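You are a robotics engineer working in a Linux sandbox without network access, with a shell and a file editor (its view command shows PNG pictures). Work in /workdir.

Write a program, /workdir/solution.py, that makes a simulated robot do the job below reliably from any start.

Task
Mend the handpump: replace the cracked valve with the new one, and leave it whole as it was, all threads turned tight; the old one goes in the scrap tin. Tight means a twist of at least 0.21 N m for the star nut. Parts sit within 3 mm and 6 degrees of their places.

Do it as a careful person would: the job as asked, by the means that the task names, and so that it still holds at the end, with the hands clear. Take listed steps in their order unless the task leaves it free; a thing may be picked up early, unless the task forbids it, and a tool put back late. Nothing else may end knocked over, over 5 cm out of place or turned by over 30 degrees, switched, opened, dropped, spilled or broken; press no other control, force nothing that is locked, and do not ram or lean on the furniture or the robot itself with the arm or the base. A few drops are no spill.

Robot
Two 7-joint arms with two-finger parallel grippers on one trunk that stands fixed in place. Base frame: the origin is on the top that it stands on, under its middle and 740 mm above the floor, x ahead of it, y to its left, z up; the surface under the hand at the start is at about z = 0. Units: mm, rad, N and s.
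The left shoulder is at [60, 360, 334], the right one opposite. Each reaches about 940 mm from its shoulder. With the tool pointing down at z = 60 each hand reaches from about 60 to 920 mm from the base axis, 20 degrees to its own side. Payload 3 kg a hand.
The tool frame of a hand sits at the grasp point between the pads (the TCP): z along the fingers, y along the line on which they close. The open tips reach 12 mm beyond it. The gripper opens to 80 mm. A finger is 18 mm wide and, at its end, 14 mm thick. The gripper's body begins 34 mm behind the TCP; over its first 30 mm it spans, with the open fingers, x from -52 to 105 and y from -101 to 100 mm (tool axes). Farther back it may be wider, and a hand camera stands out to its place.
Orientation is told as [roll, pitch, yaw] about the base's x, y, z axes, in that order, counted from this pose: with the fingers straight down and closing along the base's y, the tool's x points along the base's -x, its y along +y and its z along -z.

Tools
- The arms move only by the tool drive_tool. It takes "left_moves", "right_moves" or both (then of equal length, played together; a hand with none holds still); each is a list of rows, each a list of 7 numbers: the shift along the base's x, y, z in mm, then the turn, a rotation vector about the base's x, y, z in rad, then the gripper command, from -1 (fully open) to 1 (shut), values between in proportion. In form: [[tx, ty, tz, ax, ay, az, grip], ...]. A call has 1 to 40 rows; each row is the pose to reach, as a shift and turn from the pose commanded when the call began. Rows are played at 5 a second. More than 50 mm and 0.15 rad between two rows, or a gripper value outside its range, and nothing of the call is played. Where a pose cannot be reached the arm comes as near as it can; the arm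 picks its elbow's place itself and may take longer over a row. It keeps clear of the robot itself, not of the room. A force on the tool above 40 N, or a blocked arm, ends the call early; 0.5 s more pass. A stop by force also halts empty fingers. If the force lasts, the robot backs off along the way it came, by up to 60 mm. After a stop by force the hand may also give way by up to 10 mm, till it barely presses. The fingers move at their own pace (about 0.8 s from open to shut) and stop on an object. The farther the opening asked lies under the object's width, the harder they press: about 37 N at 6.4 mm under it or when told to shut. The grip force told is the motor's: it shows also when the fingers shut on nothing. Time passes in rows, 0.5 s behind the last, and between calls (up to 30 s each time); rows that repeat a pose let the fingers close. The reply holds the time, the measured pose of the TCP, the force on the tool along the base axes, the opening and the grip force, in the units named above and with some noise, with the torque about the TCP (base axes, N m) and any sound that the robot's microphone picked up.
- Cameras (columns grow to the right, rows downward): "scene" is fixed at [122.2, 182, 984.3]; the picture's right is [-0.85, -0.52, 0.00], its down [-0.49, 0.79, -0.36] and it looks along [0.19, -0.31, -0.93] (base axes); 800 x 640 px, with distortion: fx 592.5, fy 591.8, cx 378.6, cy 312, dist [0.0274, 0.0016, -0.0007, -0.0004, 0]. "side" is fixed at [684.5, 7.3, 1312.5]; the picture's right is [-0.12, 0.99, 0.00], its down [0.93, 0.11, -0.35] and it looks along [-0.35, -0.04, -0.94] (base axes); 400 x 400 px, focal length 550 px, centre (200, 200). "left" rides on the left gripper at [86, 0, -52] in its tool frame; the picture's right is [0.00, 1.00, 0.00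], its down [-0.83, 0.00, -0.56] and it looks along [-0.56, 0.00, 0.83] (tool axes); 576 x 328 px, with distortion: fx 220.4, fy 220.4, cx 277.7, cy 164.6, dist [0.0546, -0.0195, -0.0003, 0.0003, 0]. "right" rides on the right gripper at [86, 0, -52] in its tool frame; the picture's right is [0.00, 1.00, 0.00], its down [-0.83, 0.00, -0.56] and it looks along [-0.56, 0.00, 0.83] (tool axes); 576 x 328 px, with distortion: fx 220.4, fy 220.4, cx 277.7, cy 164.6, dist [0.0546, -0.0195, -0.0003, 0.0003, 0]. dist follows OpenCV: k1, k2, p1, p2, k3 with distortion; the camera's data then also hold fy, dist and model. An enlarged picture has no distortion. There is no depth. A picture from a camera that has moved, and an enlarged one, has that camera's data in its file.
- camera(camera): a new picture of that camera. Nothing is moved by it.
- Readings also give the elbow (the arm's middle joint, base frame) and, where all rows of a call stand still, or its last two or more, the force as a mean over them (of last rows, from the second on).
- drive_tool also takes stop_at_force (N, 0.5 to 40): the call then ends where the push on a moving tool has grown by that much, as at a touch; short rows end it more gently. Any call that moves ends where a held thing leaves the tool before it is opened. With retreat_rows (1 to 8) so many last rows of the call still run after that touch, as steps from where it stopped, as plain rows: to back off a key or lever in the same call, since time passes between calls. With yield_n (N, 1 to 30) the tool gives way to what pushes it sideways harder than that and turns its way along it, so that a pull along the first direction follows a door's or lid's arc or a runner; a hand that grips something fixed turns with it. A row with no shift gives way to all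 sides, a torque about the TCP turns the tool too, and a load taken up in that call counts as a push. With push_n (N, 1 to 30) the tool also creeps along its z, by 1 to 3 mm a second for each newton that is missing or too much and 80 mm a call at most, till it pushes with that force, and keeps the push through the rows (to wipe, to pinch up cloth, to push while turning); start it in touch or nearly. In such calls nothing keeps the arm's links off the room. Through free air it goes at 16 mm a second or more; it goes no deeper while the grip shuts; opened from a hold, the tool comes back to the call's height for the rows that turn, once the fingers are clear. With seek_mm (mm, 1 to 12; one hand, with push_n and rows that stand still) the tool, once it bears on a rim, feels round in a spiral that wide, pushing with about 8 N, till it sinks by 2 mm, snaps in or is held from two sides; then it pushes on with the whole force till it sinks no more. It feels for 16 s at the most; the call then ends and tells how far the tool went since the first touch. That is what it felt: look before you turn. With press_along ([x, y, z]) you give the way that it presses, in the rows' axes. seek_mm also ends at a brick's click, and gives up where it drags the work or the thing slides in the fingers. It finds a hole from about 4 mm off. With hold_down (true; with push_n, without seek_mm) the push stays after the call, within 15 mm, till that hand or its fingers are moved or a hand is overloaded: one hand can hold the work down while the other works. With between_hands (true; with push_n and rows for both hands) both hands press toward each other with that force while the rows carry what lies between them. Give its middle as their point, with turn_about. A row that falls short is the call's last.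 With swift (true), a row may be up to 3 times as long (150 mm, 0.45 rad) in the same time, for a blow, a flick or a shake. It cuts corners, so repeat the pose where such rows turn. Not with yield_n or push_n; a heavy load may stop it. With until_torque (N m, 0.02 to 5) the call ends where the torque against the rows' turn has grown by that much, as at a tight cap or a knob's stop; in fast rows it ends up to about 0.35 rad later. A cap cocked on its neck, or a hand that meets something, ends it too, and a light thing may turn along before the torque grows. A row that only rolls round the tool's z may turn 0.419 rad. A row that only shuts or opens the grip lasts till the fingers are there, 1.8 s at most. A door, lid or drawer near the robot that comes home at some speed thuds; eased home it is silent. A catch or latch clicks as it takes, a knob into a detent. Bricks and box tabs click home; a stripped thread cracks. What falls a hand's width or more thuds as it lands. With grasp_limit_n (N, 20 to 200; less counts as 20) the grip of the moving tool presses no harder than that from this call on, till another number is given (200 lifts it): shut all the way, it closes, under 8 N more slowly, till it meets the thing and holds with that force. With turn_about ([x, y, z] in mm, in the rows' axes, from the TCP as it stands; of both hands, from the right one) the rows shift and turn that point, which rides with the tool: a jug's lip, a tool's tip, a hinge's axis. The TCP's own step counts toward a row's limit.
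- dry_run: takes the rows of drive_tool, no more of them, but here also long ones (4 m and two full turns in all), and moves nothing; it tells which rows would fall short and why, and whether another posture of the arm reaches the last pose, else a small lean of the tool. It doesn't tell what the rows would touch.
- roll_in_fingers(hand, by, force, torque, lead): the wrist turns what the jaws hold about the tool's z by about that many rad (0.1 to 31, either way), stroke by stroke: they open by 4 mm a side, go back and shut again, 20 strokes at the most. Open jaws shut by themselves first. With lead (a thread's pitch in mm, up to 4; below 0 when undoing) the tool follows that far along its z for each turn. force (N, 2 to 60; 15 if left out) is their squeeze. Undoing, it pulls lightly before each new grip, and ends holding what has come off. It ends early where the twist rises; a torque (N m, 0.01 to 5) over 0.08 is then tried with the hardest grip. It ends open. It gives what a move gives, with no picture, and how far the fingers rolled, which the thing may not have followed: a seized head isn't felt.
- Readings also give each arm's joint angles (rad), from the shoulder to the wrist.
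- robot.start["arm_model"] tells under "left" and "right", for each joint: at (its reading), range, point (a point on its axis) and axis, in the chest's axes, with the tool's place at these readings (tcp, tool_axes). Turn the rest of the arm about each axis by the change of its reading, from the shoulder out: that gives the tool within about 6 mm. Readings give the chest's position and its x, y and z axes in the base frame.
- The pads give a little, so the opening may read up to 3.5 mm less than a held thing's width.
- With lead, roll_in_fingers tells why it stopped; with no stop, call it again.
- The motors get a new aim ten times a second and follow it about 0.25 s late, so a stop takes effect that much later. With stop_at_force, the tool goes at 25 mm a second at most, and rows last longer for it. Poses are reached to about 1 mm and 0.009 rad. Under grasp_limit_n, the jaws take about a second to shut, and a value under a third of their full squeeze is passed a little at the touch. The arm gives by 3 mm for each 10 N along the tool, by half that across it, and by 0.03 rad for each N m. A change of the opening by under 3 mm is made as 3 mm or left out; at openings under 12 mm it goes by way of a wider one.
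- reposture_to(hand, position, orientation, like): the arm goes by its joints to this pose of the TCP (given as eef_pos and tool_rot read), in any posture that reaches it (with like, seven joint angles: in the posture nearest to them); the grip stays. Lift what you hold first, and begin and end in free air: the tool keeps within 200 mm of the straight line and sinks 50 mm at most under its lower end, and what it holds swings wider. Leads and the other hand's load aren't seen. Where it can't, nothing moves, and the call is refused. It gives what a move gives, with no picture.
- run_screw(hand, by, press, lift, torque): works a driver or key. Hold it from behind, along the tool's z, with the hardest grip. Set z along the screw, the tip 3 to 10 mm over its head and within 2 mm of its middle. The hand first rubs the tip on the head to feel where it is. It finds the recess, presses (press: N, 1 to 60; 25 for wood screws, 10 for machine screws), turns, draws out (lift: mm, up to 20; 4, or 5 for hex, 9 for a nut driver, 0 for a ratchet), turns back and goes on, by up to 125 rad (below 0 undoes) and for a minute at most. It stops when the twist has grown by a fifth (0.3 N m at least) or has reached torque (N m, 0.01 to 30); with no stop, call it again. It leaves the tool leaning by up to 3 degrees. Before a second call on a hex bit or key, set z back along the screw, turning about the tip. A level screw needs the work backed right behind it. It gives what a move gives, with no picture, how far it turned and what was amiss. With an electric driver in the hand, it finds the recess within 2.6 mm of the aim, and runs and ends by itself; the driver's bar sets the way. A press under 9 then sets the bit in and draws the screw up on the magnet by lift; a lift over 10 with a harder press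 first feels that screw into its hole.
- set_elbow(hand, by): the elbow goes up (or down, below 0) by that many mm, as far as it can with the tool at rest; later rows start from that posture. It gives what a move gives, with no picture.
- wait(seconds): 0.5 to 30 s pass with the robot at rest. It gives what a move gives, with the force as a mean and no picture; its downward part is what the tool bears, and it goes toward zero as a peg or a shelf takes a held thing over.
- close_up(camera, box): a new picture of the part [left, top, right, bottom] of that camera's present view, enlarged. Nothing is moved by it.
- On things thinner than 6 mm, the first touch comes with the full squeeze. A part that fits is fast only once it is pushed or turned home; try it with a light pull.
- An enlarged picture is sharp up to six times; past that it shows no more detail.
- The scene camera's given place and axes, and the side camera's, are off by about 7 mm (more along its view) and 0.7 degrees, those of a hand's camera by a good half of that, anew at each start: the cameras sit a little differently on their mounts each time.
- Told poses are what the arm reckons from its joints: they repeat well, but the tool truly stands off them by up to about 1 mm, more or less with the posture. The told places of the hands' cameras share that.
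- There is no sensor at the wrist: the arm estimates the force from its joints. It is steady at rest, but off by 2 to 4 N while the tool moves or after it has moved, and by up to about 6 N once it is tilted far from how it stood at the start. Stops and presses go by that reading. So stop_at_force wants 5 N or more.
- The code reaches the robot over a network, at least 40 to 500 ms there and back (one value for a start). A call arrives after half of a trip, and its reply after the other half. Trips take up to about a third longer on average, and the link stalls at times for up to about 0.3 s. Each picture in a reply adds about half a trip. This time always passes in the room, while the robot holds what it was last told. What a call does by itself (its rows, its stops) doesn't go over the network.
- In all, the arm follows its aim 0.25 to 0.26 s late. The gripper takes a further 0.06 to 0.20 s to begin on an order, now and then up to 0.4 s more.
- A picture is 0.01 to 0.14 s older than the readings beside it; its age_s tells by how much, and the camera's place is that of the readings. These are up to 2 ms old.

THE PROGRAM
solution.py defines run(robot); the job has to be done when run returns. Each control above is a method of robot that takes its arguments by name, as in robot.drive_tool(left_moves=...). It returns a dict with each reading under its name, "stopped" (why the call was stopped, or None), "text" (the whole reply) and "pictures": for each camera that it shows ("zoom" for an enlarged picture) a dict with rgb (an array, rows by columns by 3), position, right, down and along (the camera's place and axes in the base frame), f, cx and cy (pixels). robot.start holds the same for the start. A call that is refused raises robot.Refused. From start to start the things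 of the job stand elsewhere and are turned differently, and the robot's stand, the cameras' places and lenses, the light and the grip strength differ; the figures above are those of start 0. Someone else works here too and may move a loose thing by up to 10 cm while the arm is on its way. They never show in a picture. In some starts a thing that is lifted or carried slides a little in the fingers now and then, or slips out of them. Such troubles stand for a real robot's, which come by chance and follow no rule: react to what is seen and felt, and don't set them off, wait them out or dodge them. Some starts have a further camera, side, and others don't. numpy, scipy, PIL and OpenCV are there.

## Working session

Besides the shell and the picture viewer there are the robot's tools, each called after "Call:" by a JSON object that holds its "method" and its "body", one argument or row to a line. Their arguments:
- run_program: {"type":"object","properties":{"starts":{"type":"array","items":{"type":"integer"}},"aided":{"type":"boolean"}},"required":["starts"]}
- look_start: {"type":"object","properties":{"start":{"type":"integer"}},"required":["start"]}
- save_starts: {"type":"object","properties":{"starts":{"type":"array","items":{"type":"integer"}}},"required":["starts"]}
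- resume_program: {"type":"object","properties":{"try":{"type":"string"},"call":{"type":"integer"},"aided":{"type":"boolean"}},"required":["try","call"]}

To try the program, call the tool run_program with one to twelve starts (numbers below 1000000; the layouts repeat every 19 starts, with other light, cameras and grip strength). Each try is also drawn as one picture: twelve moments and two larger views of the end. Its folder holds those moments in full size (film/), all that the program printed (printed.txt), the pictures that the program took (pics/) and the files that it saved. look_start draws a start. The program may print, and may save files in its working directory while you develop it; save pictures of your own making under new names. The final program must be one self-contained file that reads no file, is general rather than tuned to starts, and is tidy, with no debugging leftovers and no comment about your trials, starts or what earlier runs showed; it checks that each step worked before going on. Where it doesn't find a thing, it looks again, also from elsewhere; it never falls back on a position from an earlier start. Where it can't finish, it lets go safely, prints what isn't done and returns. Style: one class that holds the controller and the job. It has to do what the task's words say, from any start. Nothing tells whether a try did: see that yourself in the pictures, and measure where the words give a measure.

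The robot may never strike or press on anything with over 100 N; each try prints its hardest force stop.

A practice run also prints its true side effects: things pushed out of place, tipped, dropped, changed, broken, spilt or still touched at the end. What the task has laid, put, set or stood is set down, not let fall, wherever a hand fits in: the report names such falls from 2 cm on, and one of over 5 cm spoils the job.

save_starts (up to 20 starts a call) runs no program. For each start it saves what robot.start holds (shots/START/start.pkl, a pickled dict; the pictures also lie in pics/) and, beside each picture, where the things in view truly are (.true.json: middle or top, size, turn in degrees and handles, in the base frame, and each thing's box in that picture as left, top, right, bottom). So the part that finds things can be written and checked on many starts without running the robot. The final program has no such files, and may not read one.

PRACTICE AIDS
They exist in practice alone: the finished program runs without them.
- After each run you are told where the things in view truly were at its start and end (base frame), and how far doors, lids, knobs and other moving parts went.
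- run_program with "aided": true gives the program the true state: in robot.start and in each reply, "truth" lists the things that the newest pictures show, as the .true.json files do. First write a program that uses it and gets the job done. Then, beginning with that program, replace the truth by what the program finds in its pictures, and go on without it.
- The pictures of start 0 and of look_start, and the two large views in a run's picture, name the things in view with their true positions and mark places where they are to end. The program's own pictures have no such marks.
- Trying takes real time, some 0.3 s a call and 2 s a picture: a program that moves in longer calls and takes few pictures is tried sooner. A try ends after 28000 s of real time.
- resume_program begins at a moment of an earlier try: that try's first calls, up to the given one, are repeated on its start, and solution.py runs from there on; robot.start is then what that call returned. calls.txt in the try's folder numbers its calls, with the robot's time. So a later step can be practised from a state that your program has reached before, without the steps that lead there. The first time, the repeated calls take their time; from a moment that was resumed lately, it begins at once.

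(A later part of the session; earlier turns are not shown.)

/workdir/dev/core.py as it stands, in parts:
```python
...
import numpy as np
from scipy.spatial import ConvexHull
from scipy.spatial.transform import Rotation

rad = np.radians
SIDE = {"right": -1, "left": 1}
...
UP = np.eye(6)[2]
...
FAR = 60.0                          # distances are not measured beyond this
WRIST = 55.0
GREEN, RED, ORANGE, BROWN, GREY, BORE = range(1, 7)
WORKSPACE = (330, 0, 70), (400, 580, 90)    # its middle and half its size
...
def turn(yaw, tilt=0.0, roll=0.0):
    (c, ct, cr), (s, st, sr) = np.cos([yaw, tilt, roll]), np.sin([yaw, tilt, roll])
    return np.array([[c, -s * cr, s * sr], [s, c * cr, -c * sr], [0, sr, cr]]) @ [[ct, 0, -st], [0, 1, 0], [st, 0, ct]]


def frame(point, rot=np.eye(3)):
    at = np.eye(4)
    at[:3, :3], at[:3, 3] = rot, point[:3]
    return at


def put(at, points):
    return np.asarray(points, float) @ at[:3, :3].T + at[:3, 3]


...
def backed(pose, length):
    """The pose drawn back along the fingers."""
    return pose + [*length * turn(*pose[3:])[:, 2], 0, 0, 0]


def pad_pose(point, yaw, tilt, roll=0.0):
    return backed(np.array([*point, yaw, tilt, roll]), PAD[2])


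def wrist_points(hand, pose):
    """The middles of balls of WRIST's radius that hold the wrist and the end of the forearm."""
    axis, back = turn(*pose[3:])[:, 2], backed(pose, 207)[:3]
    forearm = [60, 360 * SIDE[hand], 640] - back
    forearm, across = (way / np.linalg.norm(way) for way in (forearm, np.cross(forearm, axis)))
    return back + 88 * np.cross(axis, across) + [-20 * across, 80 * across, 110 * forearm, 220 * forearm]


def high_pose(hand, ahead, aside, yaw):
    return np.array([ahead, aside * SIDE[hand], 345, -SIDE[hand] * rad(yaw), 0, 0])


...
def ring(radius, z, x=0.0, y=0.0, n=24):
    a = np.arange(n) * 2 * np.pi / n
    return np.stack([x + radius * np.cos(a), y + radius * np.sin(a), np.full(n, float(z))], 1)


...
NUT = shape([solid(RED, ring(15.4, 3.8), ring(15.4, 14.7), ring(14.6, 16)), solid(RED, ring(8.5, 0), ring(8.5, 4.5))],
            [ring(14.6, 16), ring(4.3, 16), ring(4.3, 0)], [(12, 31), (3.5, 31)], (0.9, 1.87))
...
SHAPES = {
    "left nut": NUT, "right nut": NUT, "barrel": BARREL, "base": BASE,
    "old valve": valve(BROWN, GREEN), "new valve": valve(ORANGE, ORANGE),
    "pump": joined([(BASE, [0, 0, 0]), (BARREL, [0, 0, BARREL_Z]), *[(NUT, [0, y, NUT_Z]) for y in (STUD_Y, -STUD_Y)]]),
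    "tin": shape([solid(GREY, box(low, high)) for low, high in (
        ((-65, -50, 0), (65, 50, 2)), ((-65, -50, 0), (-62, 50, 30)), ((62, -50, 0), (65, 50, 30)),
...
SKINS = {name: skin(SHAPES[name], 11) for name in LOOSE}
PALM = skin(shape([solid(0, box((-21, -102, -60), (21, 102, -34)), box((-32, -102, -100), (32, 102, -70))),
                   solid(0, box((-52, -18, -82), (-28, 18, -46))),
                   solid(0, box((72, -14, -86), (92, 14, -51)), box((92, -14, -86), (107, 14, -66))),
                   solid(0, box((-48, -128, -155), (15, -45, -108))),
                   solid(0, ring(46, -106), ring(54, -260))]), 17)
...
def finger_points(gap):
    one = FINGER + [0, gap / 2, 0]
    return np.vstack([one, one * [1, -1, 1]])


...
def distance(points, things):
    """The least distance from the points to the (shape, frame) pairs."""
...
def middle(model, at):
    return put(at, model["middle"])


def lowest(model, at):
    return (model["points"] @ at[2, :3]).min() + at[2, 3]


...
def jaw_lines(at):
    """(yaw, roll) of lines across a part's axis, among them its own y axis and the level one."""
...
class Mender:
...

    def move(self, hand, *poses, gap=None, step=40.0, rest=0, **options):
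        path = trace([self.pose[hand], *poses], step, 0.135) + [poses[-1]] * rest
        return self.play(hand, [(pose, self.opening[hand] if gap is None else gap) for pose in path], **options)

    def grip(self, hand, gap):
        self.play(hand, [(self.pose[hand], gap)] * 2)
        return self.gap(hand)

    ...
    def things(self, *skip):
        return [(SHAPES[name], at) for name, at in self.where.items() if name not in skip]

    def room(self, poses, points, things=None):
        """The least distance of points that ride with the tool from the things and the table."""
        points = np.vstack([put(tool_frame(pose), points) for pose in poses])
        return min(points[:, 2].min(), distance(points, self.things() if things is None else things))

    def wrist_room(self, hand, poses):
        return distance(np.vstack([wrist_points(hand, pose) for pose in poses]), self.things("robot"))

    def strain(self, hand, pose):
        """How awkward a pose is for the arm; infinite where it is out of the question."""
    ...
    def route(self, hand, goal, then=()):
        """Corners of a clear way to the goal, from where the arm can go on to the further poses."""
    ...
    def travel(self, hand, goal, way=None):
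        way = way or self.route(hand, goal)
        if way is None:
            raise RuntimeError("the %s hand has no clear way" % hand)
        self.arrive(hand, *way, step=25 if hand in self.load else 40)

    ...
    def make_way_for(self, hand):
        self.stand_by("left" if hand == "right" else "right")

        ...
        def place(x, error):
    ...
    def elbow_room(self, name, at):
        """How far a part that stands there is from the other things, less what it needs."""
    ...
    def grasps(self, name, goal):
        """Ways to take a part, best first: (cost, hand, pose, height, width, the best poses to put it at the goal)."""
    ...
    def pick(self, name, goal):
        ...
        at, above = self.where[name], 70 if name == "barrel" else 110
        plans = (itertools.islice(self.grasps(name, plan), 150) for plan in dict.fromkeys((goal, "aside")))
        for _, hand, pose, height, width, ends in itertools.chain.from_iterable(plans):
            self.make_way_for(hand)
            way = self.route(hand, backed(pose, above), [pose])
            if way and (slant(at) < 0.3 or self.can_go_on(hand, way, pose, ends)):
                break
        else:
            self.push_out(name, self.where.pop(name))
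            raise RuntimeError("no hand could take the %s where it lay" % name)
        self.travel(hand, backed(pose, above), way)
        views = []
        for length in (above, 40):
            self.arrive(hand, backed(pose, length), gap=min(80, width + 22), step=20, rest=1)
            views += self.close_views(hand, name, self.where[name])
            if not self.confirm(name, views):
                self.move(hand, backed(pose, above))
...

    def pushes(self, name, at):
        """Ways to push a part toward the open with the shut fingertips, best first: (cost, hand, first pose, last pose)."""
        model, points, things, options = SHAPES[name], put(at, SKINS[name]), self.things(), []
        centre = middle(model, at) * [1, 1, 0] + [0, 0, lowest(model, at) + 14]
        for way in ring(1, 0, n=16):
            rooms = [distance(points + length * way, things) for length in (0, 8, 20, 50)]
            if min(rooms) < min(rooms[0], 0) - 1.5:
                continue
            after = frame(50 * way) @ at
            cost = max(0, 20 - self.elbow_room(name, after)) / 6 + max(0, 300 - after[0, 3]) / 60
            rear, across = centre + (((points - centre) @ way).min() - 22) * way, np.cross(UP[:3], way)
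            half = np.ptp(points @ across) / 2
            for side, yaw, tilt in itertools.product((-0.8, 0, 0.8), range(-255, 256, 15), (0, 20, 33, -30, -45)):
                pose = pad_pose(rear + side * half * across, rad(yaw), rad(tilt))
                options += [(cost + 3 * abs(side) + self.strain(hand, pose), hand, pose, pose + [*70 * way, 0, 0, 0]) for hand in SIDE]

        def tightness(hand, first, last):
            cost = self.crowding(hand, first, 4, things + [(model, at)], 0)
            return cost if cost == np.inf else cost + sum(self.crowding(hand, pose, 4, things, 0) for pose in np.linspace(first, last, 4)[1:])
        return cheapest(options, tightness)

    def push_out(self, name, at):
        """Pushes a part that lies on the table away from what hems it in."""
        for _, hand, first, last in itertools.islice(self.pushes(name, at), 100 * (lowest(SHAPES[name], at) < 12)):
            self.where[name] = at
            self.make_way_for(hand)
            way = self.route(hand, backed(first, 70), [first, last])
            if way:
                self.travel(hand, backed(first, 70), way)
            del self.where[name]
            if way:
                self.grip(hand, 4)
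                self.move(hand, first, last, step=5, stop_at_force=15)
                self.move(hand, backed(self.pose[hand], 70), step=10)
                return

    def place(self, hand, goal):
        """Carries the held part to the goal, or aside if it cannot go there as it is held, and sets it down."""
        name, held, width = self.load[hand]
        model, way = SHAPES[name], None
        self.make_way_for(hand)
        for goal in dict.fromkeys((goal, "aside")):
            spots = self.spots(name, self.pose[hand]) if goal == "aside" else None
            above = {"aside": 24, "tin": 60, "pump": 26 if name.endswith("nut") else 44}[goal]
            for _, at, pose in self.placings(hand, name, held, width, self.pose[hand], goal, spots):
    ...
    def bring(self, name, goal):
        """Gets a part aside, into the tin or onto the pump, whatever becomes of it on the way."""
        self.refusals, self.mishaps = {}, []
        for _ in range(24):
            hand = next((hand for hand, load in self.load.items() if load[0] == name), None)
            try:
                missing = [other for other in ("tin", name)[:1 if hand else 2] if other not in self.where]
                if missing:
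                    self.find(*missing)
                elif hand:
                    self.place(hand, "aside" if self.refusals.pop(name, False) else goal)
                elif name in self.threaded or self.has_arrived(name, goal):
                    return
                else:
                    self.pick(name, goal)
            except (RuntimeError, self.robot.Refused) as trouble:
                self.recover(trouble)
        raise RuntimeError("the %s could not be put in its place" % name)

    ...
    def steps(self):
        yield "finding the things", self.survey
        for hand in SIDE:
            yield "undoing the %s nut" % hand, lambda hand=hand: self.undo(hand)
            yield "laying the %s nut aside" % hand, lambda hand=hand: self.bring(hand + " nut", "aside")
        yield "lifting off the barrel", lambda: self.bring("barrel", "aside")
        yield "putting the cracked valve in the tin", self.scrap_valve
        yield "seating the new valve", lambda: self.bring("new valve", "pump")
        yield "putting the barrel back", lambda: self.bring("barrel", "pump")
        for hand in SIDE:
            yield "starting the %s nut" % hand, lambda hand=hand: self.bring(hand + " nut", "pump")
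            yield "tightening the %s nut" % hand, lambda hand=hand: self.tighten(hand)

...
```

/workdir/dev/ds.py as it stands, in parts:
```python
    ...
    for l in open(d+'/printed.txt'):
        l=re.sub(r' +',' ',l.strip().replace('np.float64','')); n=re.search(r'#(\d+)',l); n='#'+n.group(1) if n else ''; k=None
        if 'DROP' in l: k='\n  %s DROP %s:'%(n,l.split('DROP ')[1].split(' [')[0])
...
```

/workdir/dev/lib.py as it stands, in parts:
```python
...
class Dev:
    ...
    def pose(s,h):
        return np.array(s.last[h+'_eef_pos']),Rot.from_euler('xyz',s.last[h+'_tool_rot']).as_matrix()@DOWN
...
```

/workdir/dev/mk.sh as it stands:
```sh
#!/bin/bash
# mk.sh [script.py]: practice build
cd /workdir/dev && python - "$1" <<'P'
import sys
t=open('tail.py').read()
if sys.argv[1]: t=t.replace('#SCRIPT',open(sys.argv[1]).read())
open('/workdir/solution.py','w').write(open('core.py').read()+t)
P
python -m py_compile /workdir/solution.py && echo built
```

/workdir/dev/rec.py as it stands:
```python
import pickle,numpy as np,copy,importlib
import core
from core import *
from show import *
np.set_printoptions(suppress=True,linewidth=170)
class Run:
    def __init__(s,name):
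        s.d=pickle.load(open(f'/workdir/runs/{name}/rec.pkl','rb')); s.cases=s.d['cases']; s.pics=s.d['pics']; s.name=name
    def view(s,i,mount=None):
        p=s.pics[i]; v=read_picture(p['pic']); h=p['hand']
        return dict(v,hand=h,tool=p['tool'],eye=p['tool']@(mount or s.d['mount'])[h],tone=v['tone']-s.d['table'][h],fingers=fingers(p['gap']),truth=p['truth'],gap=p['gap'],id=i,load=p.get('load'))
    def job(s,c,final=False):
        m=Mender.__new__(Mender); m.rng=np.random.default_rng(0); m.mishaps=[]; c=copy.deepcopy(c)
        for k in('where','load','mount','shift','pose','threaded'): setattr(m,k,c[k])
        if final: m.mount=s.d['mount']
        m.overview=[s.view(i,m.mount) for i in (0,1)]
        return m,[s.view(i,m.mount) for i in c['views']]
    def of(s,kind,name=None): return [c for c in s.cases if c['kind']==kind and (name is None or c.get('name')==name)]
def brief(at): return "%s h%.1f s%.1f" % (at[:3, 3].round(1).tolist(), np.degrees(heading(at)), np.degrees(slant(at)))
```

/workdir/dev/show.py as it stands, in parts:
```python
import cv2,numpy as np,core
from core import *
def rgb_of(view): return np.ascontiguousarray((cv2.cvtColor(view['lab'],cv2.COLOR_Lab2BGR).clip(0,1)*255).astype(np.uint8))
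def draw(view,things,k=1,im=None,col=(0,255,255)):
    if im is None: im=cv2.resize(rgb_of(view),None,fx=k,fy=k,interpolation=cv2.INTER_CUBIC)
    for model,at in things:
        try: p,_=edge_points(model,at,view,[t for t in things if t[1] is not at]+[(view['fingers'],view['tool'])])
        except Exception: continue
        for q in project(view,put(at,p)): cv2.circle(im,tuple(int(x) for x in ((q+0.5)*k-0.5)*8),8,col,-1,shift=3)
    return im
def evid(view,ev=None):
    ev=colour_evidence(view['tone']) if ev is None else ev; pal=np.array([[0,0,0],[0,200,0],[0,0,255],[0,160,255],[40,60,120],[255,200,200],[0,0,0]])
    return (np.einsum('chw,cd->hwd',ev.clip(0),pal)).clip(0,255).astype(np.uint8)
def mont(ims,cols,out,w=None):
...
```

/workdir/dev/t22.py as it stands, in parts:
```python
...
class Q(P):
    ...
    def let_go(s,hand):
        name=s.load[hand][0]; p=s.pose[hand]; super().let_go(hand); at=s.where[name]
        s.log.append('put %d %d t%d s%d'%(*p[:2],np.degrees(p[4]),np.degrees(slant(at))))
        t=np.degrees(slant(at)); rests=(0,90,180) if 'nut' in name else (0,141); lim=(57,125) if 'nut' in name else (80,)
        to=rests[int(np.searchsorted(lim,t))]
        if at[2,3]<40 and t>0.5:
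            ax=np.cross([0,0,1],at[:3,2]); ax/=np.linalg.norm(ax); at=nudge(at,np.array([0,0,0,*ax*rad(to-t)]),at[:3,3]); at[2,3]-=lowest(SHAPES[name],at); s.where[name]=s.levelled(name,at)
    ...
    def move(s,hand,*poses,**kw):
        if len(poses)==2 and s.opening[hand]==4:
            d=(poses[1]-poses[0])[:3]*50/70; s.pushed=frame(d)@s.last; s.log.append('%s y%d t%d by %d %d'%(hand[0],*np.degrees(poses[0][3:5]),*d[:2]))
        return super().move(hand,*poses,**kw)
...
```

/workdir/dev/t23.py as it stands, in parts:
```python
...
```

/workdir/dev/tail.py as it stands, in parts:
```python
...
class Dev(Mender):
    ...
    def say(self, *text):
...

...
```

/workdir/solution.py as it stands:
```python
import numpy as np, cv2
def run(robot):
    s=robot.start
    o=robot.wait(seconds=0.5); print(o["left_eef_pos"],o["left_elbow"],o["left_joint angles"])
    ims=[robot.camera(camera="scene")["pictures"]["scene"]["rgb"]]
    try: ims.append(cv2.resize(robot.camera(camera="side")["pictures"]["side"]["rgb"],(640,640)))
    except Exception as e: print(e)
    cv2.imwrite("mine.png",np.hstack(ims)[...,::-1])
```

View /workdir/runs/028_start1996/mine.png

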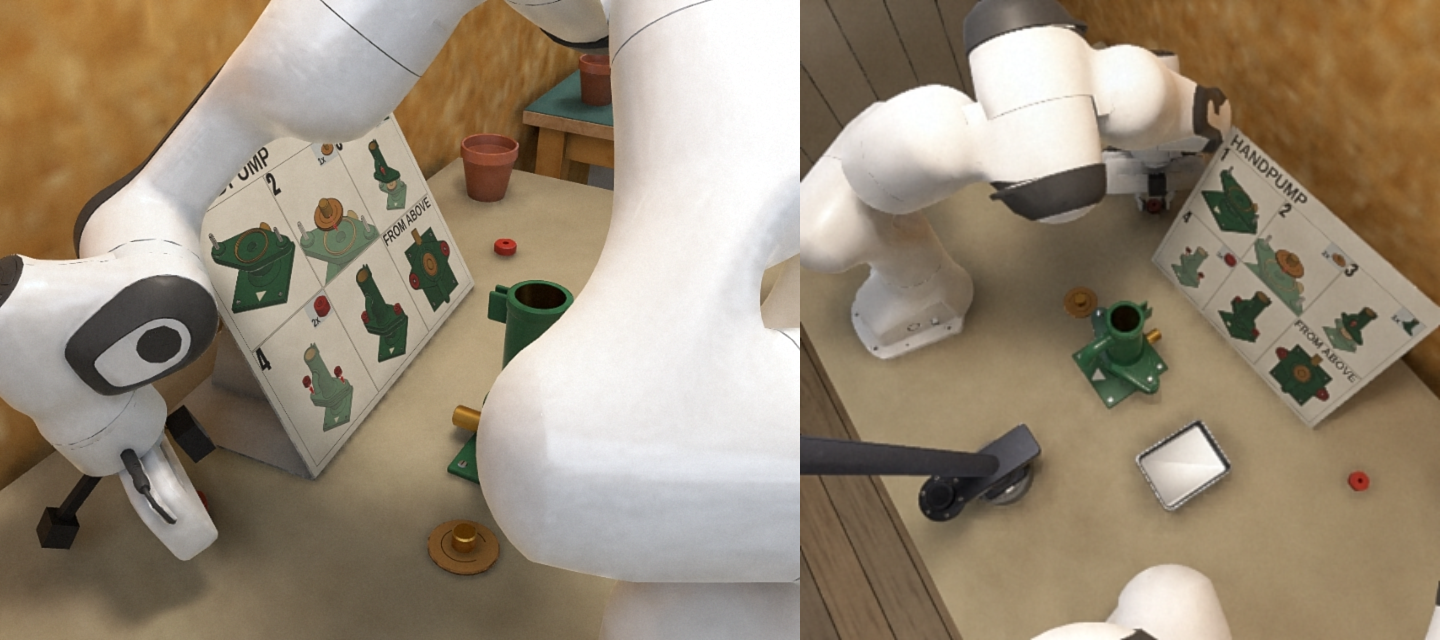

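```bash
cd /workdir/dev && python3 - <<'P'
s=open('core.py').read()
a=s.index('def wrist_points'); b=s.index('def high_pose')
s=s[:a]+'''def wrist_points(hand, pose):
    """The middles of balls that hold the wrist and the forearm's end, wherever the arm puts its elbow."""
    axis, back = turn(*pose[3:])[:, 2], backed(pose, 207)[:3]
    forearms = np.array([turn(swing) @ ([60, 360 * SIDE[hand], 600] - back) for swing in (-0.5, 0, 0.5)])
    forearms, across = (ways / np.linalg.norm(ways, axis=1)[:, None] for ways in (forearms, np.cross(forearms, axis)))
    wrists = back + 88 * np.cross(axis, across)
    return np.vstack([wrists + side * across + length * forearms for side in (-75, 0, 75) for length in (0, 120)])


'''+s[b:]
s=s.replace("WRIST = 55.0\n","WRIST = 52.0                        # the radius of its housings\n")
open('core.py','w').write(s)
P
cat t6.py | head -60; python3 t23.py | cut -c1-110
```

```text
# planning with stand-in perception
import sys,time,json,pickle,numpy as np
from core import *
from fake import Fake
np.set_printoptions(suppress=True,linewidth=170)
class F(Fake):
    def drive_tool(s,**kw):
        out=super().drive_tool(**kw)
        for h in SIDE:
            if h+'_moves' in kw:
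                g=40*(1-kw[h+'_moves'][-1][6]); s.st[h+'_finger_gap']=max(g,s.width) if g<s.width else g
                if kw.get('stop_at_force')==8:
                    s.st[h+'_eef_pos'][2]+=12; return dict(s.st,stopped='touch')
        return dict(s.st,stopped=None)
class P(Mender):
    verbose=True
    def survey(s):
        tr={t['name']:t for t in s.robot.tr}
        for f in ('left','right','side'):
            try: tr.update({t['name']:t for t in json.load(open(f'/workdir/shots/{s.robot.k}/pics/000_{f}.true.json'))['things']})
            except FileNotFoundError: pass
        b=tr['pump barrel']['centre']; s.note_pump(frame([b[0]+20,b[1],0]))
        s.where['tin']=frame([*tr['pump scrap']['top'][:2],0],turn(rad(tr['pump scrap']['yaw'])))
        s.where['new valve']=frame([*tr['new valve']['centre'][:2],0])
        l=tr['leaflet']; s.where['leaflet']=frame([*l['centre'][:2],0],turn(rad(l['yaw']+90)))@frame([-96.5,0,0])
        for h in SIDE: s.pose[h]=high_pose(h,*LOOKOUTS[0]); s.aim[h]=tool_frame(s.pose[h]); s.robot.st[h+'_eef_pos']=s.pose[h][:3].tolist(); s.robot.st[h+'_tool_rot']=[0,0,s.pose[h][3]]
        s.now=dict(s.robot.st)
    def is_bare(s,p): return np.abs(p[:,1]).max()<540 and distance(p+[0,0,1],s.things())>10
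    def view(s,*a): return None
    def close_views(s,*a): return []
    def confirm(s,*a): return True
    def check_load(s,*a): pass
    def sight_nut(s,h): s.grip(h,60); s.travel(h,s.nut_pose(h,45,np.mean(s.swing(h))))
    def leave_nut(s,h): s.grip(h,46); s.move(h,s.nut_pose(h,40,np.mean(s.swing(h)))); s.where[h+' nut']=s.home(h+' nut')
    def undo(s,h): s.robot.width=30; s.fast=False; super().undo(h)
    def catch_thread(s,h): s.fast=True; super().catch_thread(h)
    def is_fast(s,h): return s.fast
    def twist(s,h): return float(s.gap(h)<35)
    def pick(s,name,goal): s.robot.width=SHAPES[name]['grips'][0][1]-1; super().pick(name,goal)
    def grasps(s,name,goal):
        t=time.time(); first=True
        for o in super().grasps(name,goal):
            if first and (time.time()-t>5 or name=='new valve'): print('\n  grasps',name,goal,'%.1fs'%(time.time()-t),round(o[0],1),o[1][0],o[2][:3].round(),np.degrees(o[2][3:]).round(),o[3])
            first=False
            yield o
        if first: print('NO GRASP',name,goal)
    def route(s,hand,goal,then=()):
        t=time.time(); out=super().route(hand,goal,then)
        if (hand in s.load and then and 'valve' not in s.load[hand][0] and abs(goal[0]-s.where['base'][0,3])+abs(goal[1]-s.where['base'][1,3])>80) or out is None: print(hand[0],(s.load.get(hand) or ['-'])[0][:5],*goal[:3].round().astype(int),'|',*np.degrees(goal[3:]).round().astype(int),'z',out and max(int(p[2]) for p in out),len(out or []),end='; ')
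        return out
if __name__=='__main__':
  for n in sys.argv[1:]:
    r=F(int(n)); r.k=n; r.width=0; t=time.time(); print('=====',n); 
    import builtins,core; core.print=lambda *a:None if a[0].startswith('Done') else builtins.print(*a)
    P(r).mend(); print('cpu %.0f robot %.0f'%(time.time()-t,r.st['time']))
025_start2006 [377.  50.] [60, 60, 60, 60, 60, 60, 36, 40, 60, 60, 60, 60, 36, 36, 36, 60, 60, 60] [[297.0, 4.
025_start2006 [377.  50.] [60, 60, 60, 60, 60, 60, 48, 48, 60, 60, 60, 60, 48, 48, 48, 60, 60, 60] [[297.0, 4.
025_start2006 [377.  50.] [60, 60, 60, 60, 60, 60, 60, 60, 60, 60, 60, 60, 60, 60, 60, 60, 60, 60] [[297.0, 4.
025_start2008 [377.  51.] [60, 60, 60, 60, 60, 60, 48, 60, 60, 60, 60, 60, 32, 37, 51, 60, 60, 60] [[301.0, -1
025_start2009 [327.  51.] [29, 45, 60, 60, 60, 60, 60, 33, 43, 60, 60, 60, 60, 60, 33, 60, 60, 60] [[295.0, 55
025_start2009 [327.  51.] [24, 7, 42, 60, 60, 60, 60, 35, 19, 60, 60, 60, 60, 60, 45, 60, 60, 60] [[315.0, 65.
```

```bash
cd /workdir/dev && export OMP_NUM_THREADS=1; (python3 t6.py 0 1 2 3 4 5 6 7 8 9 > /tmp/a.txt 2>&1 &  python3 t6.py 10 11 12 13 14 15 16 17 18 > /tmp/b.txt 2>&1; wait); cat /tmp/a.txt /tmp/b.txt | grep -cE "Trouble|Stopped|Error|NO GRASP"; cat /tmp/a.txt /tmp/b.txt | tr '\n' ' ' | sed 's/=====/\n/g' | sed -E 's/ +/ /g; s/z [0-9]+ [0-9]+; /; /g; s/grasps new valve pump//; s/(right|left) //g' | cut -c1-200
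```

```text
0

 0 r 450 -282 41 | 90 25 0 ; l 371 102 41 | -120 25 0 ; l barre 470 400 136 | 0 0 0 ;  0.2s 0.1 r [228. 130. 20.] [120. 0. 0.] 14.5 cpu 8 robot 466 
 1 r 470 -302 41 | 90 25 0 ; l 509 262 41 | -60 25 0 ; r barre 390 340 136 | 180 0 0 ;  0.3s 1.1 r [275. 189. 20.] [60. 0. 0.] 14.5 cpu 9 robot 473 
 2 r 451 -202 41 | 120 25 0 ; l 312 201 41 | -150 25 0 ; grasps barrel aside 5.1s 8.3 r [279. 50. 166.] [180. 0. 0.] 106 r barre 350 340 136 | 180 0 0 ;  0.6s 5.9 r [ 43. 206. 20.] [90. 12. 0.] 14.5 c
 3 r 192 -20 41 | 180 25 0 ; l 431 262 41 | -120 25 0 ; r barre 310 340 136 | 180 0 0 ;  0.3s 1.0 r [209. 155. 20.] [120. 0. 0.] 14.5 cpu 8 robot 468 
 4 r 491 -202 41 | 120 25 0 ; l 371 202 41 | -120 25 0 ; l barre 150 -100 136 | -180 0 0 ;  0.8s 6.9 r [154. 250. 22.] [150. 25. 0.] 17.5 cpu 9 robot 466 
 5 r 410 -422 41 | 90 25 0 ; l 392 141 41 | -150 25 0 ; l barre 490 360 136 | 0 0 0 ;  0.3s 0.8 r [284. 216. 20.] [120. 0. 0.] 14.5 cpu 7 robot 469 
 6 r 510 -402 41 | 90 25 0 ; l 411 182 41 | -120 25 0 ; r barre 330 300 136 | 180 0 0 ;  0.3s 1.6 r [195. 169. 20.] [105. 0. 0.] 14.5 cpu 8 robot 475 
 7 r 391 -262 41 | 120 25 0 ; l 371 102 41 | -120 25 0 ; r barre 230 80 136 | 180 0 0 ;  0.2s 0.8 r [387. 225. 20.] [105. 0. 0.] 14.5 cpu 7 robot 463 
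 8 r 511 -182 41 | 120 25 0 ; l 371 302 41 | -120 25 0 ; r barre 470 -340 136 | 0 0 0 ;  0.2s 2.8 r [248. 265. 20.] [165. 12. 0.] 14.5 cpu 10 robot 461 
 9 r 490 -262 41 | 90 25 0 ; l 450 262 41 | -90 25 0 ; r barre 190 80 136 | 180 0 0 ;  0.2s 0.7 r [336. 233. 20.] [105. 0. 0.] 14.5 cpu 7 robot 468 
 10 r 431 -242 41 | 120 25 0 ; l 390 442 41 | -90 25 0 ; r barre 510 -320 136 | 0 0 0 ;  0.2s 1.9 r [234. 225. 20.] [150. 12. 0.] 14.5 cpu 10 robot 476 
 11 r 490 -302 41 | 90 25 0 ; l 450 242 41 | -90 25 0 ; l barre 370 360 136 | 0 0 0 ;  0.3s 0.7 r [287. 167. 20.] [105. 0. 0.] 14.5 cpu 8 robot 459 
 12 r 411 -242 41 | 120 25 0 ; l 430 222 41 | -90 25 0 ; r barre 310 260 136 | 180 0 0 ;  0.6s 1.5 l [382. -82. 20.] [-60. 0. 0.] 14.5 cpu 7 robot 464 
 13 r 371 -102 41 | 120 25 0 ; l 471 242 41 | -120 25 0 ; r barre 190 120 136 | 180 0 0 ;  0.3s 0.8 r [357. 215. 20.] [60. 0. 0.] 14.5 cpu 9 robot 464 
 14 r 431 -142 41 | 120 25 0 ; l 390 442 41 | -90 25 0 ; r barre 291 259 135 | 150 12 0 ;  0.5s 1.5 l [335. -74. 20.] [-90. 0. 0.] 14.5 cpu 10 robot 467 
 15 r 372 -101 41 | 150 25 0 ; l 431 322 41 | -120 25 0 ; l barre 230 -80 136 | -180 0 0 ;  0.6s 1.3 r [405. 198. 20.] [105. 0. 0.] 14.5 cpu 8 robot 464 
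 16 r 471 -242 41 | 120 25 0 ; l 490 382 41 | -90 25 0 ; r barre 510 -380 136 | 0 0 0 ;  0.3s 0.6 r [359. 177. 20.] [30. 0. 0.] 14.5 cpu 10 robot 469 
 17 r 392 -41 41 | 150 25 0 ; l 391 342 41 | -120 25 0 ; r barre 490 -240 136 | 0 0 0 ;  0.8s 1.9 l [423. 207. 20.] [-150. 0. 0.] 14.5 cpu 8 robot 464 
 18 r 450 -302 41 | 90 25 0 ; l 490 362 41 | -90 25 0 ; r barre 310 360 136 | 180 0 0 ;  0.5s 1.9 r [268. 179. 20.] [75. 0. 0.] 14.5 cpu 9 robot 473 
```

```bash
cd /workdir/dev && cat > t25.py <<'P'
from rec import *
import time,sys
ims=[]
for run in ('025_start2003','025_start2004'):
    r=Run(run); c=[c for c in r.of('exact') if 'nut' in c['name'] and c['out'][1]>0.7 and len(c['views'])>1][-1]; name=c['name']; m,views=r.job(c); at=m.where[name]=c['out'][0]
    print(run,name,brief(at),{k:brief(v) for k,v in m.where.items() if k in('base','tin','leaflet')})
    t=time.time(); o=list(itertools.islice(m.grasps(name,'aside'),3)); print('grasps',[(round(x[0],1),x[1],np.degrees(x[2][3:]).round()) for x in o],round(time.time()-t))
    del m.where[name]
    t=time.time(); o=list(itertools.islice(m.pushes(name,at),4)); print('pushes',[(round(x[0],1),x[1],np.degrees(x[2][3:]).round(),(x[3]-x[2])[:2].round()) for x in o],round(time.time()-t))
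    ims+=[draw(v,[(NUT,at)]) for v in views[:2]]
mont(ims,2,'/tmp/m.png',400)
P
python3 t25.py; W=400 python3 ds.py 025_start2003 025_start2004
```

```text
025_start2003 right nut [336.4, 20.2, 15.1] h-165.4 s179.1 {'leaflet': '[489.1, 153.8, -0.0] h-4.1 s0.0', 'base': '[328.1, 100.8, 0.0] h-0.0 s0.0', 'tin': '[302.7, -83.2, 0.0] h104.4 s0.0'}
grasps [] 2
pushes [] 10
025_start2004 right nut [444.9, -91.9, 14.3] h17.8 s88.3 {'leaflet': '[501.8, 19.0, -0.0] h-5.9 s0.0', 'base': '[377.8, 1.4, 0.0] h0.0 s0.0', 'tin': '[315.3, -182.2, 0.0] h81.2 s0.0'}
grasps [] 1
pushes [] 10
== 025_start2003 
  #84 DROP right nut right: (s0/180 0.85 e8) (s16/180 0.60 e45) (s179/180 0.86 e2) PUSH no hand could take right nut whe; (s178/180 0.91 e5) (s95/180 0.62 e41) (s179/180 0.90 e0) PUSH no hand could take right nut whe; (s179/180 0.86 e5) (s58/180 0.62 e39) (s179/180 0.91 e0) PUSH no hand could take right nut whe; (s179/180 0.85 e5) (s58/18 … 0) (s179/180 0.92 e1) Stopped: laying right nut aside:;
== 025_start2004 
  #87 DROP right nut right: (s84/90 0.76 e5) (s101/90 0.52 e13) (s92/90 0.91 e3) PUSH no hand could take right nut whe; (s158/90 0.73 e5) PUSH no hand could take right nut whe; (s158/90 0.72 e5) PUSH no hand could take right nut whe; (s89/90 0.92 e2) PUSH no hand could take right nut whe; (s88/90 0.76 e6) PUSH no hand could take right nut … whe; (s88/90 0.76 e6) Stopped: laying right nut aside:;
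```

View /tmp/m.png

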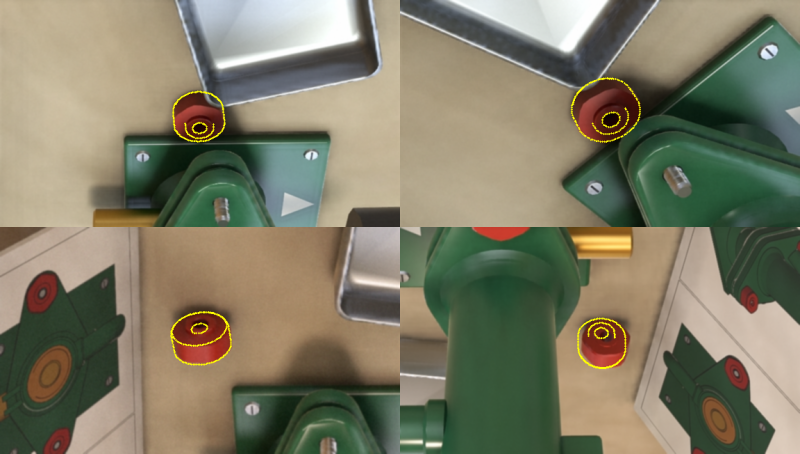

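```bash
cd /workdir/dev && cat > t26.py <<'P'
from rec import *
import time,sys
from scipy.optimize import differential_evolution as de
for run in ('025_start2003','025_start2004'):
  for off in (0,1):
    r=Run(run); c=[c for c in r.of('exact') if 'nut' in c['name'] and c['out'][1]>0.7 and len(c['views'])>1][-1]; name=c['name']; m,views=r.job(c); at=c['out'][0]
    m.where.pop(name,0)
    if off: del m.where['barrel'],m.where['left nut']
    T=m.things(); ctr=middle(NUT,at); FP=finger_points(4); pts=put(at,SKINS[name])
    res=[]
    for way in ring(1,0,n=8):
        rooms=[distance(pts+l*way,T) for l in (0,8,20,40)]
        if min(rooms)<min(rooms[0],0)-1.5: continue
        def f(x):
            p=pad_pose([*(ctr[:2]-way[:2]*(x[4])+x[5]*np.array([-way[1],way[0]])),x[3]],*x[:3])
            ps=[p+[*way*l,0,0,0] for l in (0,20,40)]+[backed(p,l) for l in (25,50,80)]
            return -min(m.room(ps,PALM,T),m.room(ps,FP,T)+2,m.room([p,ps[3]],FP,[(NUT,at)])+2)
        o=de(f,[(-np.pi,np.pi),(-0.9,0.7),(-0.4,0.4),(8,18),(26,40),(-14,14)],maxiter=12,popsize=10,seed=1,polish=False)
        res.append((round(-o.fun),np.degrees(np.arctan2(way[1],way[0])).round(),np.degrees(o.x[:3]).round().tolist(),o.x[3:].round().tolist()))
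    print(run,off,*sorted(res)[::-1][:3],flush=True)
P
python3 t26.py | sed 's/np.float64//g; s/\.0//g'
```

```text
025_start2003 0 (5, (180), [-70, -30, 2], [18, 37, 8]) (5, (0), [-86, -29, 2], [17, 32, -12]) (3, (135), [-23, -33, 0], [12, 38, -8])
025_start2003 1 (7, (180), [-78, -28, -8], [18, 36, 9]) (6, (-135), [-37, -16, -2], [17, 38, 13]) (5, (0), [-96, -26, 7], [18, 29, -11])
025_start2004 0 (10, (90), [-4, -5, 10], [18, 35, 6]) (8, (45), [-19, -7, 14], [18, 36, -9]) (7, (0), [-24, -6, 10], [18, 37, -8])
025_start2004 1 (12, (90), [-9, 2, 4], [18, 37, 11]) (10, (0), [-12, -9, 3], [18, 38, -7]) (9, (45), [8, -7, 2], [17, 38, 7])
```

```bash
cd /workdir/dev && cat > t27.py <<'P'
from rec import *
r=Run('025_start2004'); c=[c for c in r.of('exact') if 'nut' in c['name'] and c['out'][1]>0.7 and len(c['views'])>1][-1]; name=c['name']; m,views=r.job(c); at=c['out'][0]
m.where.pop(name,0); T=m.things(); res=[]; print(at[:3,2].round(2))
for (yaw,roll) in jaw_lines(at):
  if abs(yaw)<=np.pi:
    for tilt in np.arange(-60,61,7.5):
      for h in(12,3.5):
        p=pad_pose(put(at,[0,0,h]),yaw,rad(tilt),roll)
        ps=[p+x*UP for x in (0,24,60)]+[backed(p,l) for l in (20,45,70,95)]
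        res.append((round(min(m.room(ps,PALM,T),m.room(ps,finger_points(53),T)+2.5)),np.degrees(p[3:]).round().tolist(),h,round(m.room(ps,PALM,T)),round(m.room(ps,PALM,m.things('leaflet'))),round(m.room(ps[3:]+ps[:1],PALM,T)),round(m.wrist_room('right',[p])),round(m.strain('right',p),1)))
for x in sorted(res)[::-1][:6]: print(x)
P
python3 t27.py | sed 's/np.float64//g; s/\.0//g'
```

```text
[ 07 -1.    03]
(-1, [94, 0, -15], 12, -1, 1, -1, 60, (1.4))
(-1, [94, -7, -15], 12, -1, -1, -1, 53, (1.1))
(-2, [94, 7, -15], 3.5, -2, -1, -2, 53, (2.2))
(-3, [94, 7, -15], 12, -3, 2, -3, 55, (2.2))
(-3, [94, 0, -15], 3.5, -3, -3, -3, 56, (1.3))
(-4, [94, -7, -15], 3.5, -4, -4, -3, 48, (1.1))
```

```bash
cd /workdir/dev && python3 - <<'P'
s=open('core.py').read()
a=s.index('    def pushes(self'); b=s.index('    def place(self')
s=s[:a]+'''    def best_push(self, hand, name, at):
        """(cost, hand, first pose, last pose) of the roomiest push of a part toward the open, with the shut fingertips."""
        points, things, tips = put(at, SKINS[name][::2]), self.things(name), finger_points(4)
        centre = np.array([*points.mean(0)[:2], points[:, 2].min()])

        def stroke(x):
            axes = turn(x[0])
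            local = (points - centre) @ axes
            first = pad_pose(centre + axes @ [local[:, 0].min() - 19, x[1] * local[:, 1].max(), x[2]], *x[3:])
            return first, first + [*(19 + 35) * axes[:, 0], 0, 0, 0]

        def cost(x):
            (first, last), way = stroke(x), turn(x[0])[:, 0]
            poses = [*np.linspace(last, first, 3), backed(first, 30), backed(first, 70), backed(last, 70)]
            room = min(self.room(poses, PALM, things), self.room(poses, tips, things) + 2, self.wrist_room(hand, poses[:3]) - WRIST + 4,
                       self.room(poses[2:4], tips, [(SHAPES[name], at)]) + 2)
            before, *after = [min(0, distance(points + length * way, things)) for length in (0, 10, 35)]
            return (20 * max(0, 3 - room, before - 1.5 - min(after)) + max(0, 10 - room) + 3 * abs(x[1])
                    + min(50, self.strain(hand, first)) - self.elbow_room(name, frame(35 * way) @ at) / 3)
        bounds = (-4, 4), (-0.8, 0.8), (12, 19), sorted(SIDE[hand] * rad([140, -230])), (-0.9, 0.7), (-0.35, 0.35)
        best = differential_evolution(cost, bounds, maxiter=40, popsize=15, tol=0, seed=self.rng, polish=False)
        return best.fun, hand, *stroke(best.x)

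    def push_out(self, name):
        """Pushes a part that lies on the table away from what hems it in."""
        at = self.where[name]
        for cost, hand, first, last in sorted(self.best_push(hand, name, at) for hand in SIDE):
            self.make_way_for(hand)
            way = cost < 50 and lowest(SHAPES[name], at) < 12 and self.route(hand, backed(first, 70), [first, last])
            if way:
                self.travel(hand, backed(first, 70), way)
                self.grip(hand, 4)
                self.move(hand, first, last, step=5, stop_at_force=15)
                self.move(hand, backed(self.pose[hand], 70), step=10)
                break
        del self.where[name]

'''+s[b:]
s=s.replace("self.push_out(name, self.where.pop(name))","self.push_out(name)")
s=s.replace("from scipy.spatial import ConvexHull\n","from scipy.optimize import differential_evolution\nfrom scipy.spatial import ConvexHull\n")
open('core.py','w').write(s)
P
cat > t25.py <<'P'
from rec import *
import time,sys
for run in ('025_start2003','025_start2004'):
    r=Run(run); c=[c for c in r.of('exact') if 'nut' in c['name'] and c['out'][1]>0.7 and len(c['views'])>1][-1]; name=c['name']; m,views=r.job(c); at=m.where[name]=c['out'][0]
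    for h in ('right','left','right','right'):
        t=time.time(); x=m.best_push(h,name,at); print(round(x[0],1),x[1],x[2][:3].round(),np.degrees(x[2][3:]).round(),(x[3]-x[2])[:2].round(),round(m.room([x[2],x[3]],PALM,m.things(name)),1),round(m.elbow_room(name,at)),round(m.elbow_room(name,frame((x[3]-x[2])*35/54)@at)),round(time.time()-t))
P
python3 t25.py
```

```text
26.3 right [373.  19.  28.] [105.  24.   1.] [-52. -15.] 5.3 -69 -56 23
24.4 left [367.  35.  26.] [-60. -37.   2.] [-46. -29.] 3.5 -69 -48 24
28.5 right [300.  25.  28.] [62. 28.  0.] [ 47. -26.] 3.5 -69 -45 24
21.8 right [364.  43.  26.] [147.  27.   1.] [-32. -44.] 4.2 -69 -41 26
7.4 right [452. -72.  22.] [ -5. -10.   2.] [-11. -53.] 8.3 -35 -9 24
8.6 left [451. -73.  23.] [-5. -7. 11.] [-11. -53.] 6.4 -35 -9 24
7.3 right [453. -72.  23.] [ -7. -10.   1.] [-15. -52.] 8.0 -35 -11 24
7.2 right [451. -72.  23.] [ -3. -10.   1.] [-11. -53.] 8.9 -35 -9 25
```

```bash
cd /workdir/dev && python3 - <<'P'
s=open('core.py').read()
def rep(a,b,n=1):
    global s
    assert s.count(a)==n,(a,s.count(a))
    s=s.replace(a,b)
rep('''            before, *after = [min(0, distance(points + length * way, things)) for length in (0, 10, 35)]
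            return (20 * max(0, 3 - room, before - 1.5 - min(after)) + max(0, 10 - room) + 3 * abs(x[1])
''','''            passage = distance(np.vstack([points + length * way for length in (12, 20, 28, 35)]), things)
            return (20 * max(0, 3 - room, -3 * passage) + max(0, 10 - room) + 3 * abs(x[1])
''')
rep('''            yield "laying the %s nut aside" % hand, lambda hand=hand: self.bring(hand + " nut", "aside")
''','''            yield "laying the %s nut aside" % hand, lambda hand=hand: self.bring(hand + " nut", "aside")
''')
open('core.py','w').write(s)
P
python3 t25.py | head -4
```

```text
27.8 right [373.  15.  24.] [104.  23.   2.] [-53. -12.] 4.7 -69 -58 24
24.3 left [300.  24.  26.] [-110.  -38.   -3.] [ 47. -26.] 4.3 -69 -45 25
24.7 right [369.  34.  29.] [121.  26.   3.] [-46. -29.] 4.2 -69 -48 24
24.9 right [369.  33.  27.] [120.  31.   3.] [-47. -27.] 4.7 -69 -50 22
```

```bash
cd /workdir/dev && python3 - <<'P'
s=open('core.py').read()
s=s.replace("self.elbow_room(name, frame(35 * way) @ at) / 3)","self.elbow_room(name, frame(70 * way) @ at) / 3)")
open('core.py','w').write(s)
s=open('t22.py').read()
a=s.index("    def push_out"); b=s.index("    def move(")
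s=s[:a]+"""    def push_out(s,name):
        s.pushed=None; t=time.time(); super().push_out(name); s.log.append('push %.0fs'%(time.time()-t))
"""+s[b:]
s=s.replace("[:3]*50/70","[:3]*35/54").replace("(57,125)","(57,112)")
open('t22.py','w').write(s)
s=open('s_small.py').read()
s=s.replace("""    def push_out(self, name, at):
        self.say("PUSH", name, brief(at))
        return super().push_out(name, at)""","""    def push_out(self, name):
        self.say("PUSH", name, brief(self.where[name]))
        return super().push_out(name)""")
open('s_small.py','w').write(s)
P
grep -n push_out s_drop.py s_base.py; export OMP_NUM_THREADS=1; (timeout 560 python3 t22.py 1 15 200 > /tmp/a.txt 2>&1 &  timeout 560 python3 t22.py 2 15 330 > /tmp/b.txt 2>&1; wait); cat /tmp/a.txt /tmp/b.txt | grep -E "^(OK|FAIL)|Error" | sed 's/ \+/ /g; s/right //; s/\. / /g; s/ r0//g'| cut -c1-190
```

```text
s_base.py:30:    def push_out(self, name, at):
s_base.py:32:        return super().push_out(name, at)
OK L8 nut s90 [119 152.] 50s l y21 t-5 by -6 34; push 35s; no hand; r h12 y163 t-29; put 510 -121 t32 s27; r h12 y90 t25
OK L4 new valve s0 [ 56 -103.] 1s r h14 y167 t12; put 378 48 t12 s0
OK L12 old valve s180 [-41 116.] 1s l h2 y-180 t0; put 244 -156 t0 s180
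FAIL L6 nut s180 [28 93.] 210s r y116 t-38 by 30 17; push 37s; no hand; l h3 y-94 t29; there i; put 406 253 t-33 s116; l h4 y-153 t29; put 406 253 t-33 s116; l h3 y2 t-45; put 410 267 t31 s1
OK L2 new valve s0 [-119 -119.] 0s l h14 y-183 t0; put 279 50 t0 s0
OK L6 old valve s180 [-112 -140.] 2s l h2 y-202 t0; put 268 -186 t0 s180
OK L8 nut s0 [ 72 -110.] 4s r h12 y3 t-25; put 492 -200 t-25 s0; r h12 y90 t25
OK L11 new valve s180 [104 140.] 82s l h2 y1 t14; put 503 410 t-48 s116; l h2 y-48 t-37 r-9; put 510 411 t35 s68; l h14 y-105 t0; put 379 50 t0 s0
OK L9 old valve s180 [-50 -80.] 1s l h2 y-145 t0; put 316 -181 t0 s180
OK L15 nut s180 [57 97.] 88s l h4 y-92 t29; put 361 -160 t-46 s103; l h12 y-180 t14; put 309 -140 t-33 s41; r h12 y209 t25
OK L14 new valve s0 [ 50 104.] 1s r h14 y24 t0; put 327 49 t0 s0
OK L9 old valve s180 [ 4 96.] 3s r h2 y104 t-14; put 317 -181 t-14 s180
OK L5 nut s180 [29 96.] 55s l h4 y-155 t29; put 434 207 t-46 s103; l h12 y-120 t-29; put 470 161 t32 s27; r h12 y-15 t25
OK L15 nut s0 [ 34 -78.] 38s r y151 t32 by -5 -34; push 37s; no hand; r h12 y77 t25
OK L6 new valve s141 [-113 162.] 17s r h2 y79 t29 r9; put 236 210 t-50 s61; r h14 y135 t12; put 278 -1 t12 s0
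OK L13 old valve s180 [-130 281.] 5s l h2 y-20 t-22; put 205 -228 t-22 s180
OK L4 nut s180 [-120 -263.] 67s r h4 y124 t-45; put 470 -447 t31 s103; r h12 y90 t-37; put 470 -438 t31 s20; r h12 y89 t25
OK L3 new valve s180 [51 96.] 41s l h2 y40 t7; put 430 451 t-48 s123; l h2 y-90 t-29; put 430 451 t42 s68; l h14 y-30 t0; put 378 100 t0 s0
OK L14 old valve s141 [ -76 -196.] 2s l h2 y-109 t7 r9; put 216 -230 t-30 s180
OK L1 nut s0 [-69 298.] 1s r h12 y176 t25
OK L8 new valve s180 [ 53 205.] 109s r h2 y111 t14; put 430 -347 t-48 s116; r h2 y90 t29; put 430 -347 t-49 s61; r h14 y90 t0; put 329 100 t0 s0
OK L18 old valve s180 [ 72 168.] 3s r h2 y113 t0; put 340 -163 t0 s180
OK L2 nut s180 [ 187 -201.] 27s r h3 y-48 t-45; put 466 -406 t31 s103; r h12 y59 t-37; put 470 -398 t31 s20; r h12 y89 t25
OK L4 new valve s0 [ 96 -184.] 0s r h14 y80 t0; put 378 50 t0 s0
OK L11 old valve s180 [ 73 195.] 2s l h2 y-12 t-7; put 291 -135 t-7 s180
OK L10 nut s0 [ -98 -123.] 5s r h12 y28 t0; put 510 -200 t0 s0; r h12 y89 t25
OK L17 new valve s180 [-102 -283.] 124s r h2 y91 t-45; put 470 -431 t31 s103; r h2 y89 t-29; put 470 -431 t42 s68; r h14 y89 t0; put 328 100 t0 s0
OK L13 old valve s0 [ -19 -322.] 2s l h15 y-148 t12; put 203 -227 t12 s0
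```

```bash
cd /workdir/dev && sed -i 's/        for _ in range(24):\n            hand = next/X/' core.py && python3 - <<'P'
s=open('core.py').read()
s=s.replace("""        for _ in range(24):
            hand = next""","""        for _ in range(36):
            hand = next""")
open('core.py','w').write(s)
s=open('s_base.py').read()
s=s.replace("""    def push_out(self, name, at):
        self.say("PUSH", name, brief(at))
        return super().push_out(name, at)""","""    def push_out(self, name):
        self.say("PUSH", name, brief(self.where[name]))
        return super().push_out(name)""")
open('s_base.py','w').write(s)
P
./mk.sh s_small.py
```

```text
built
```

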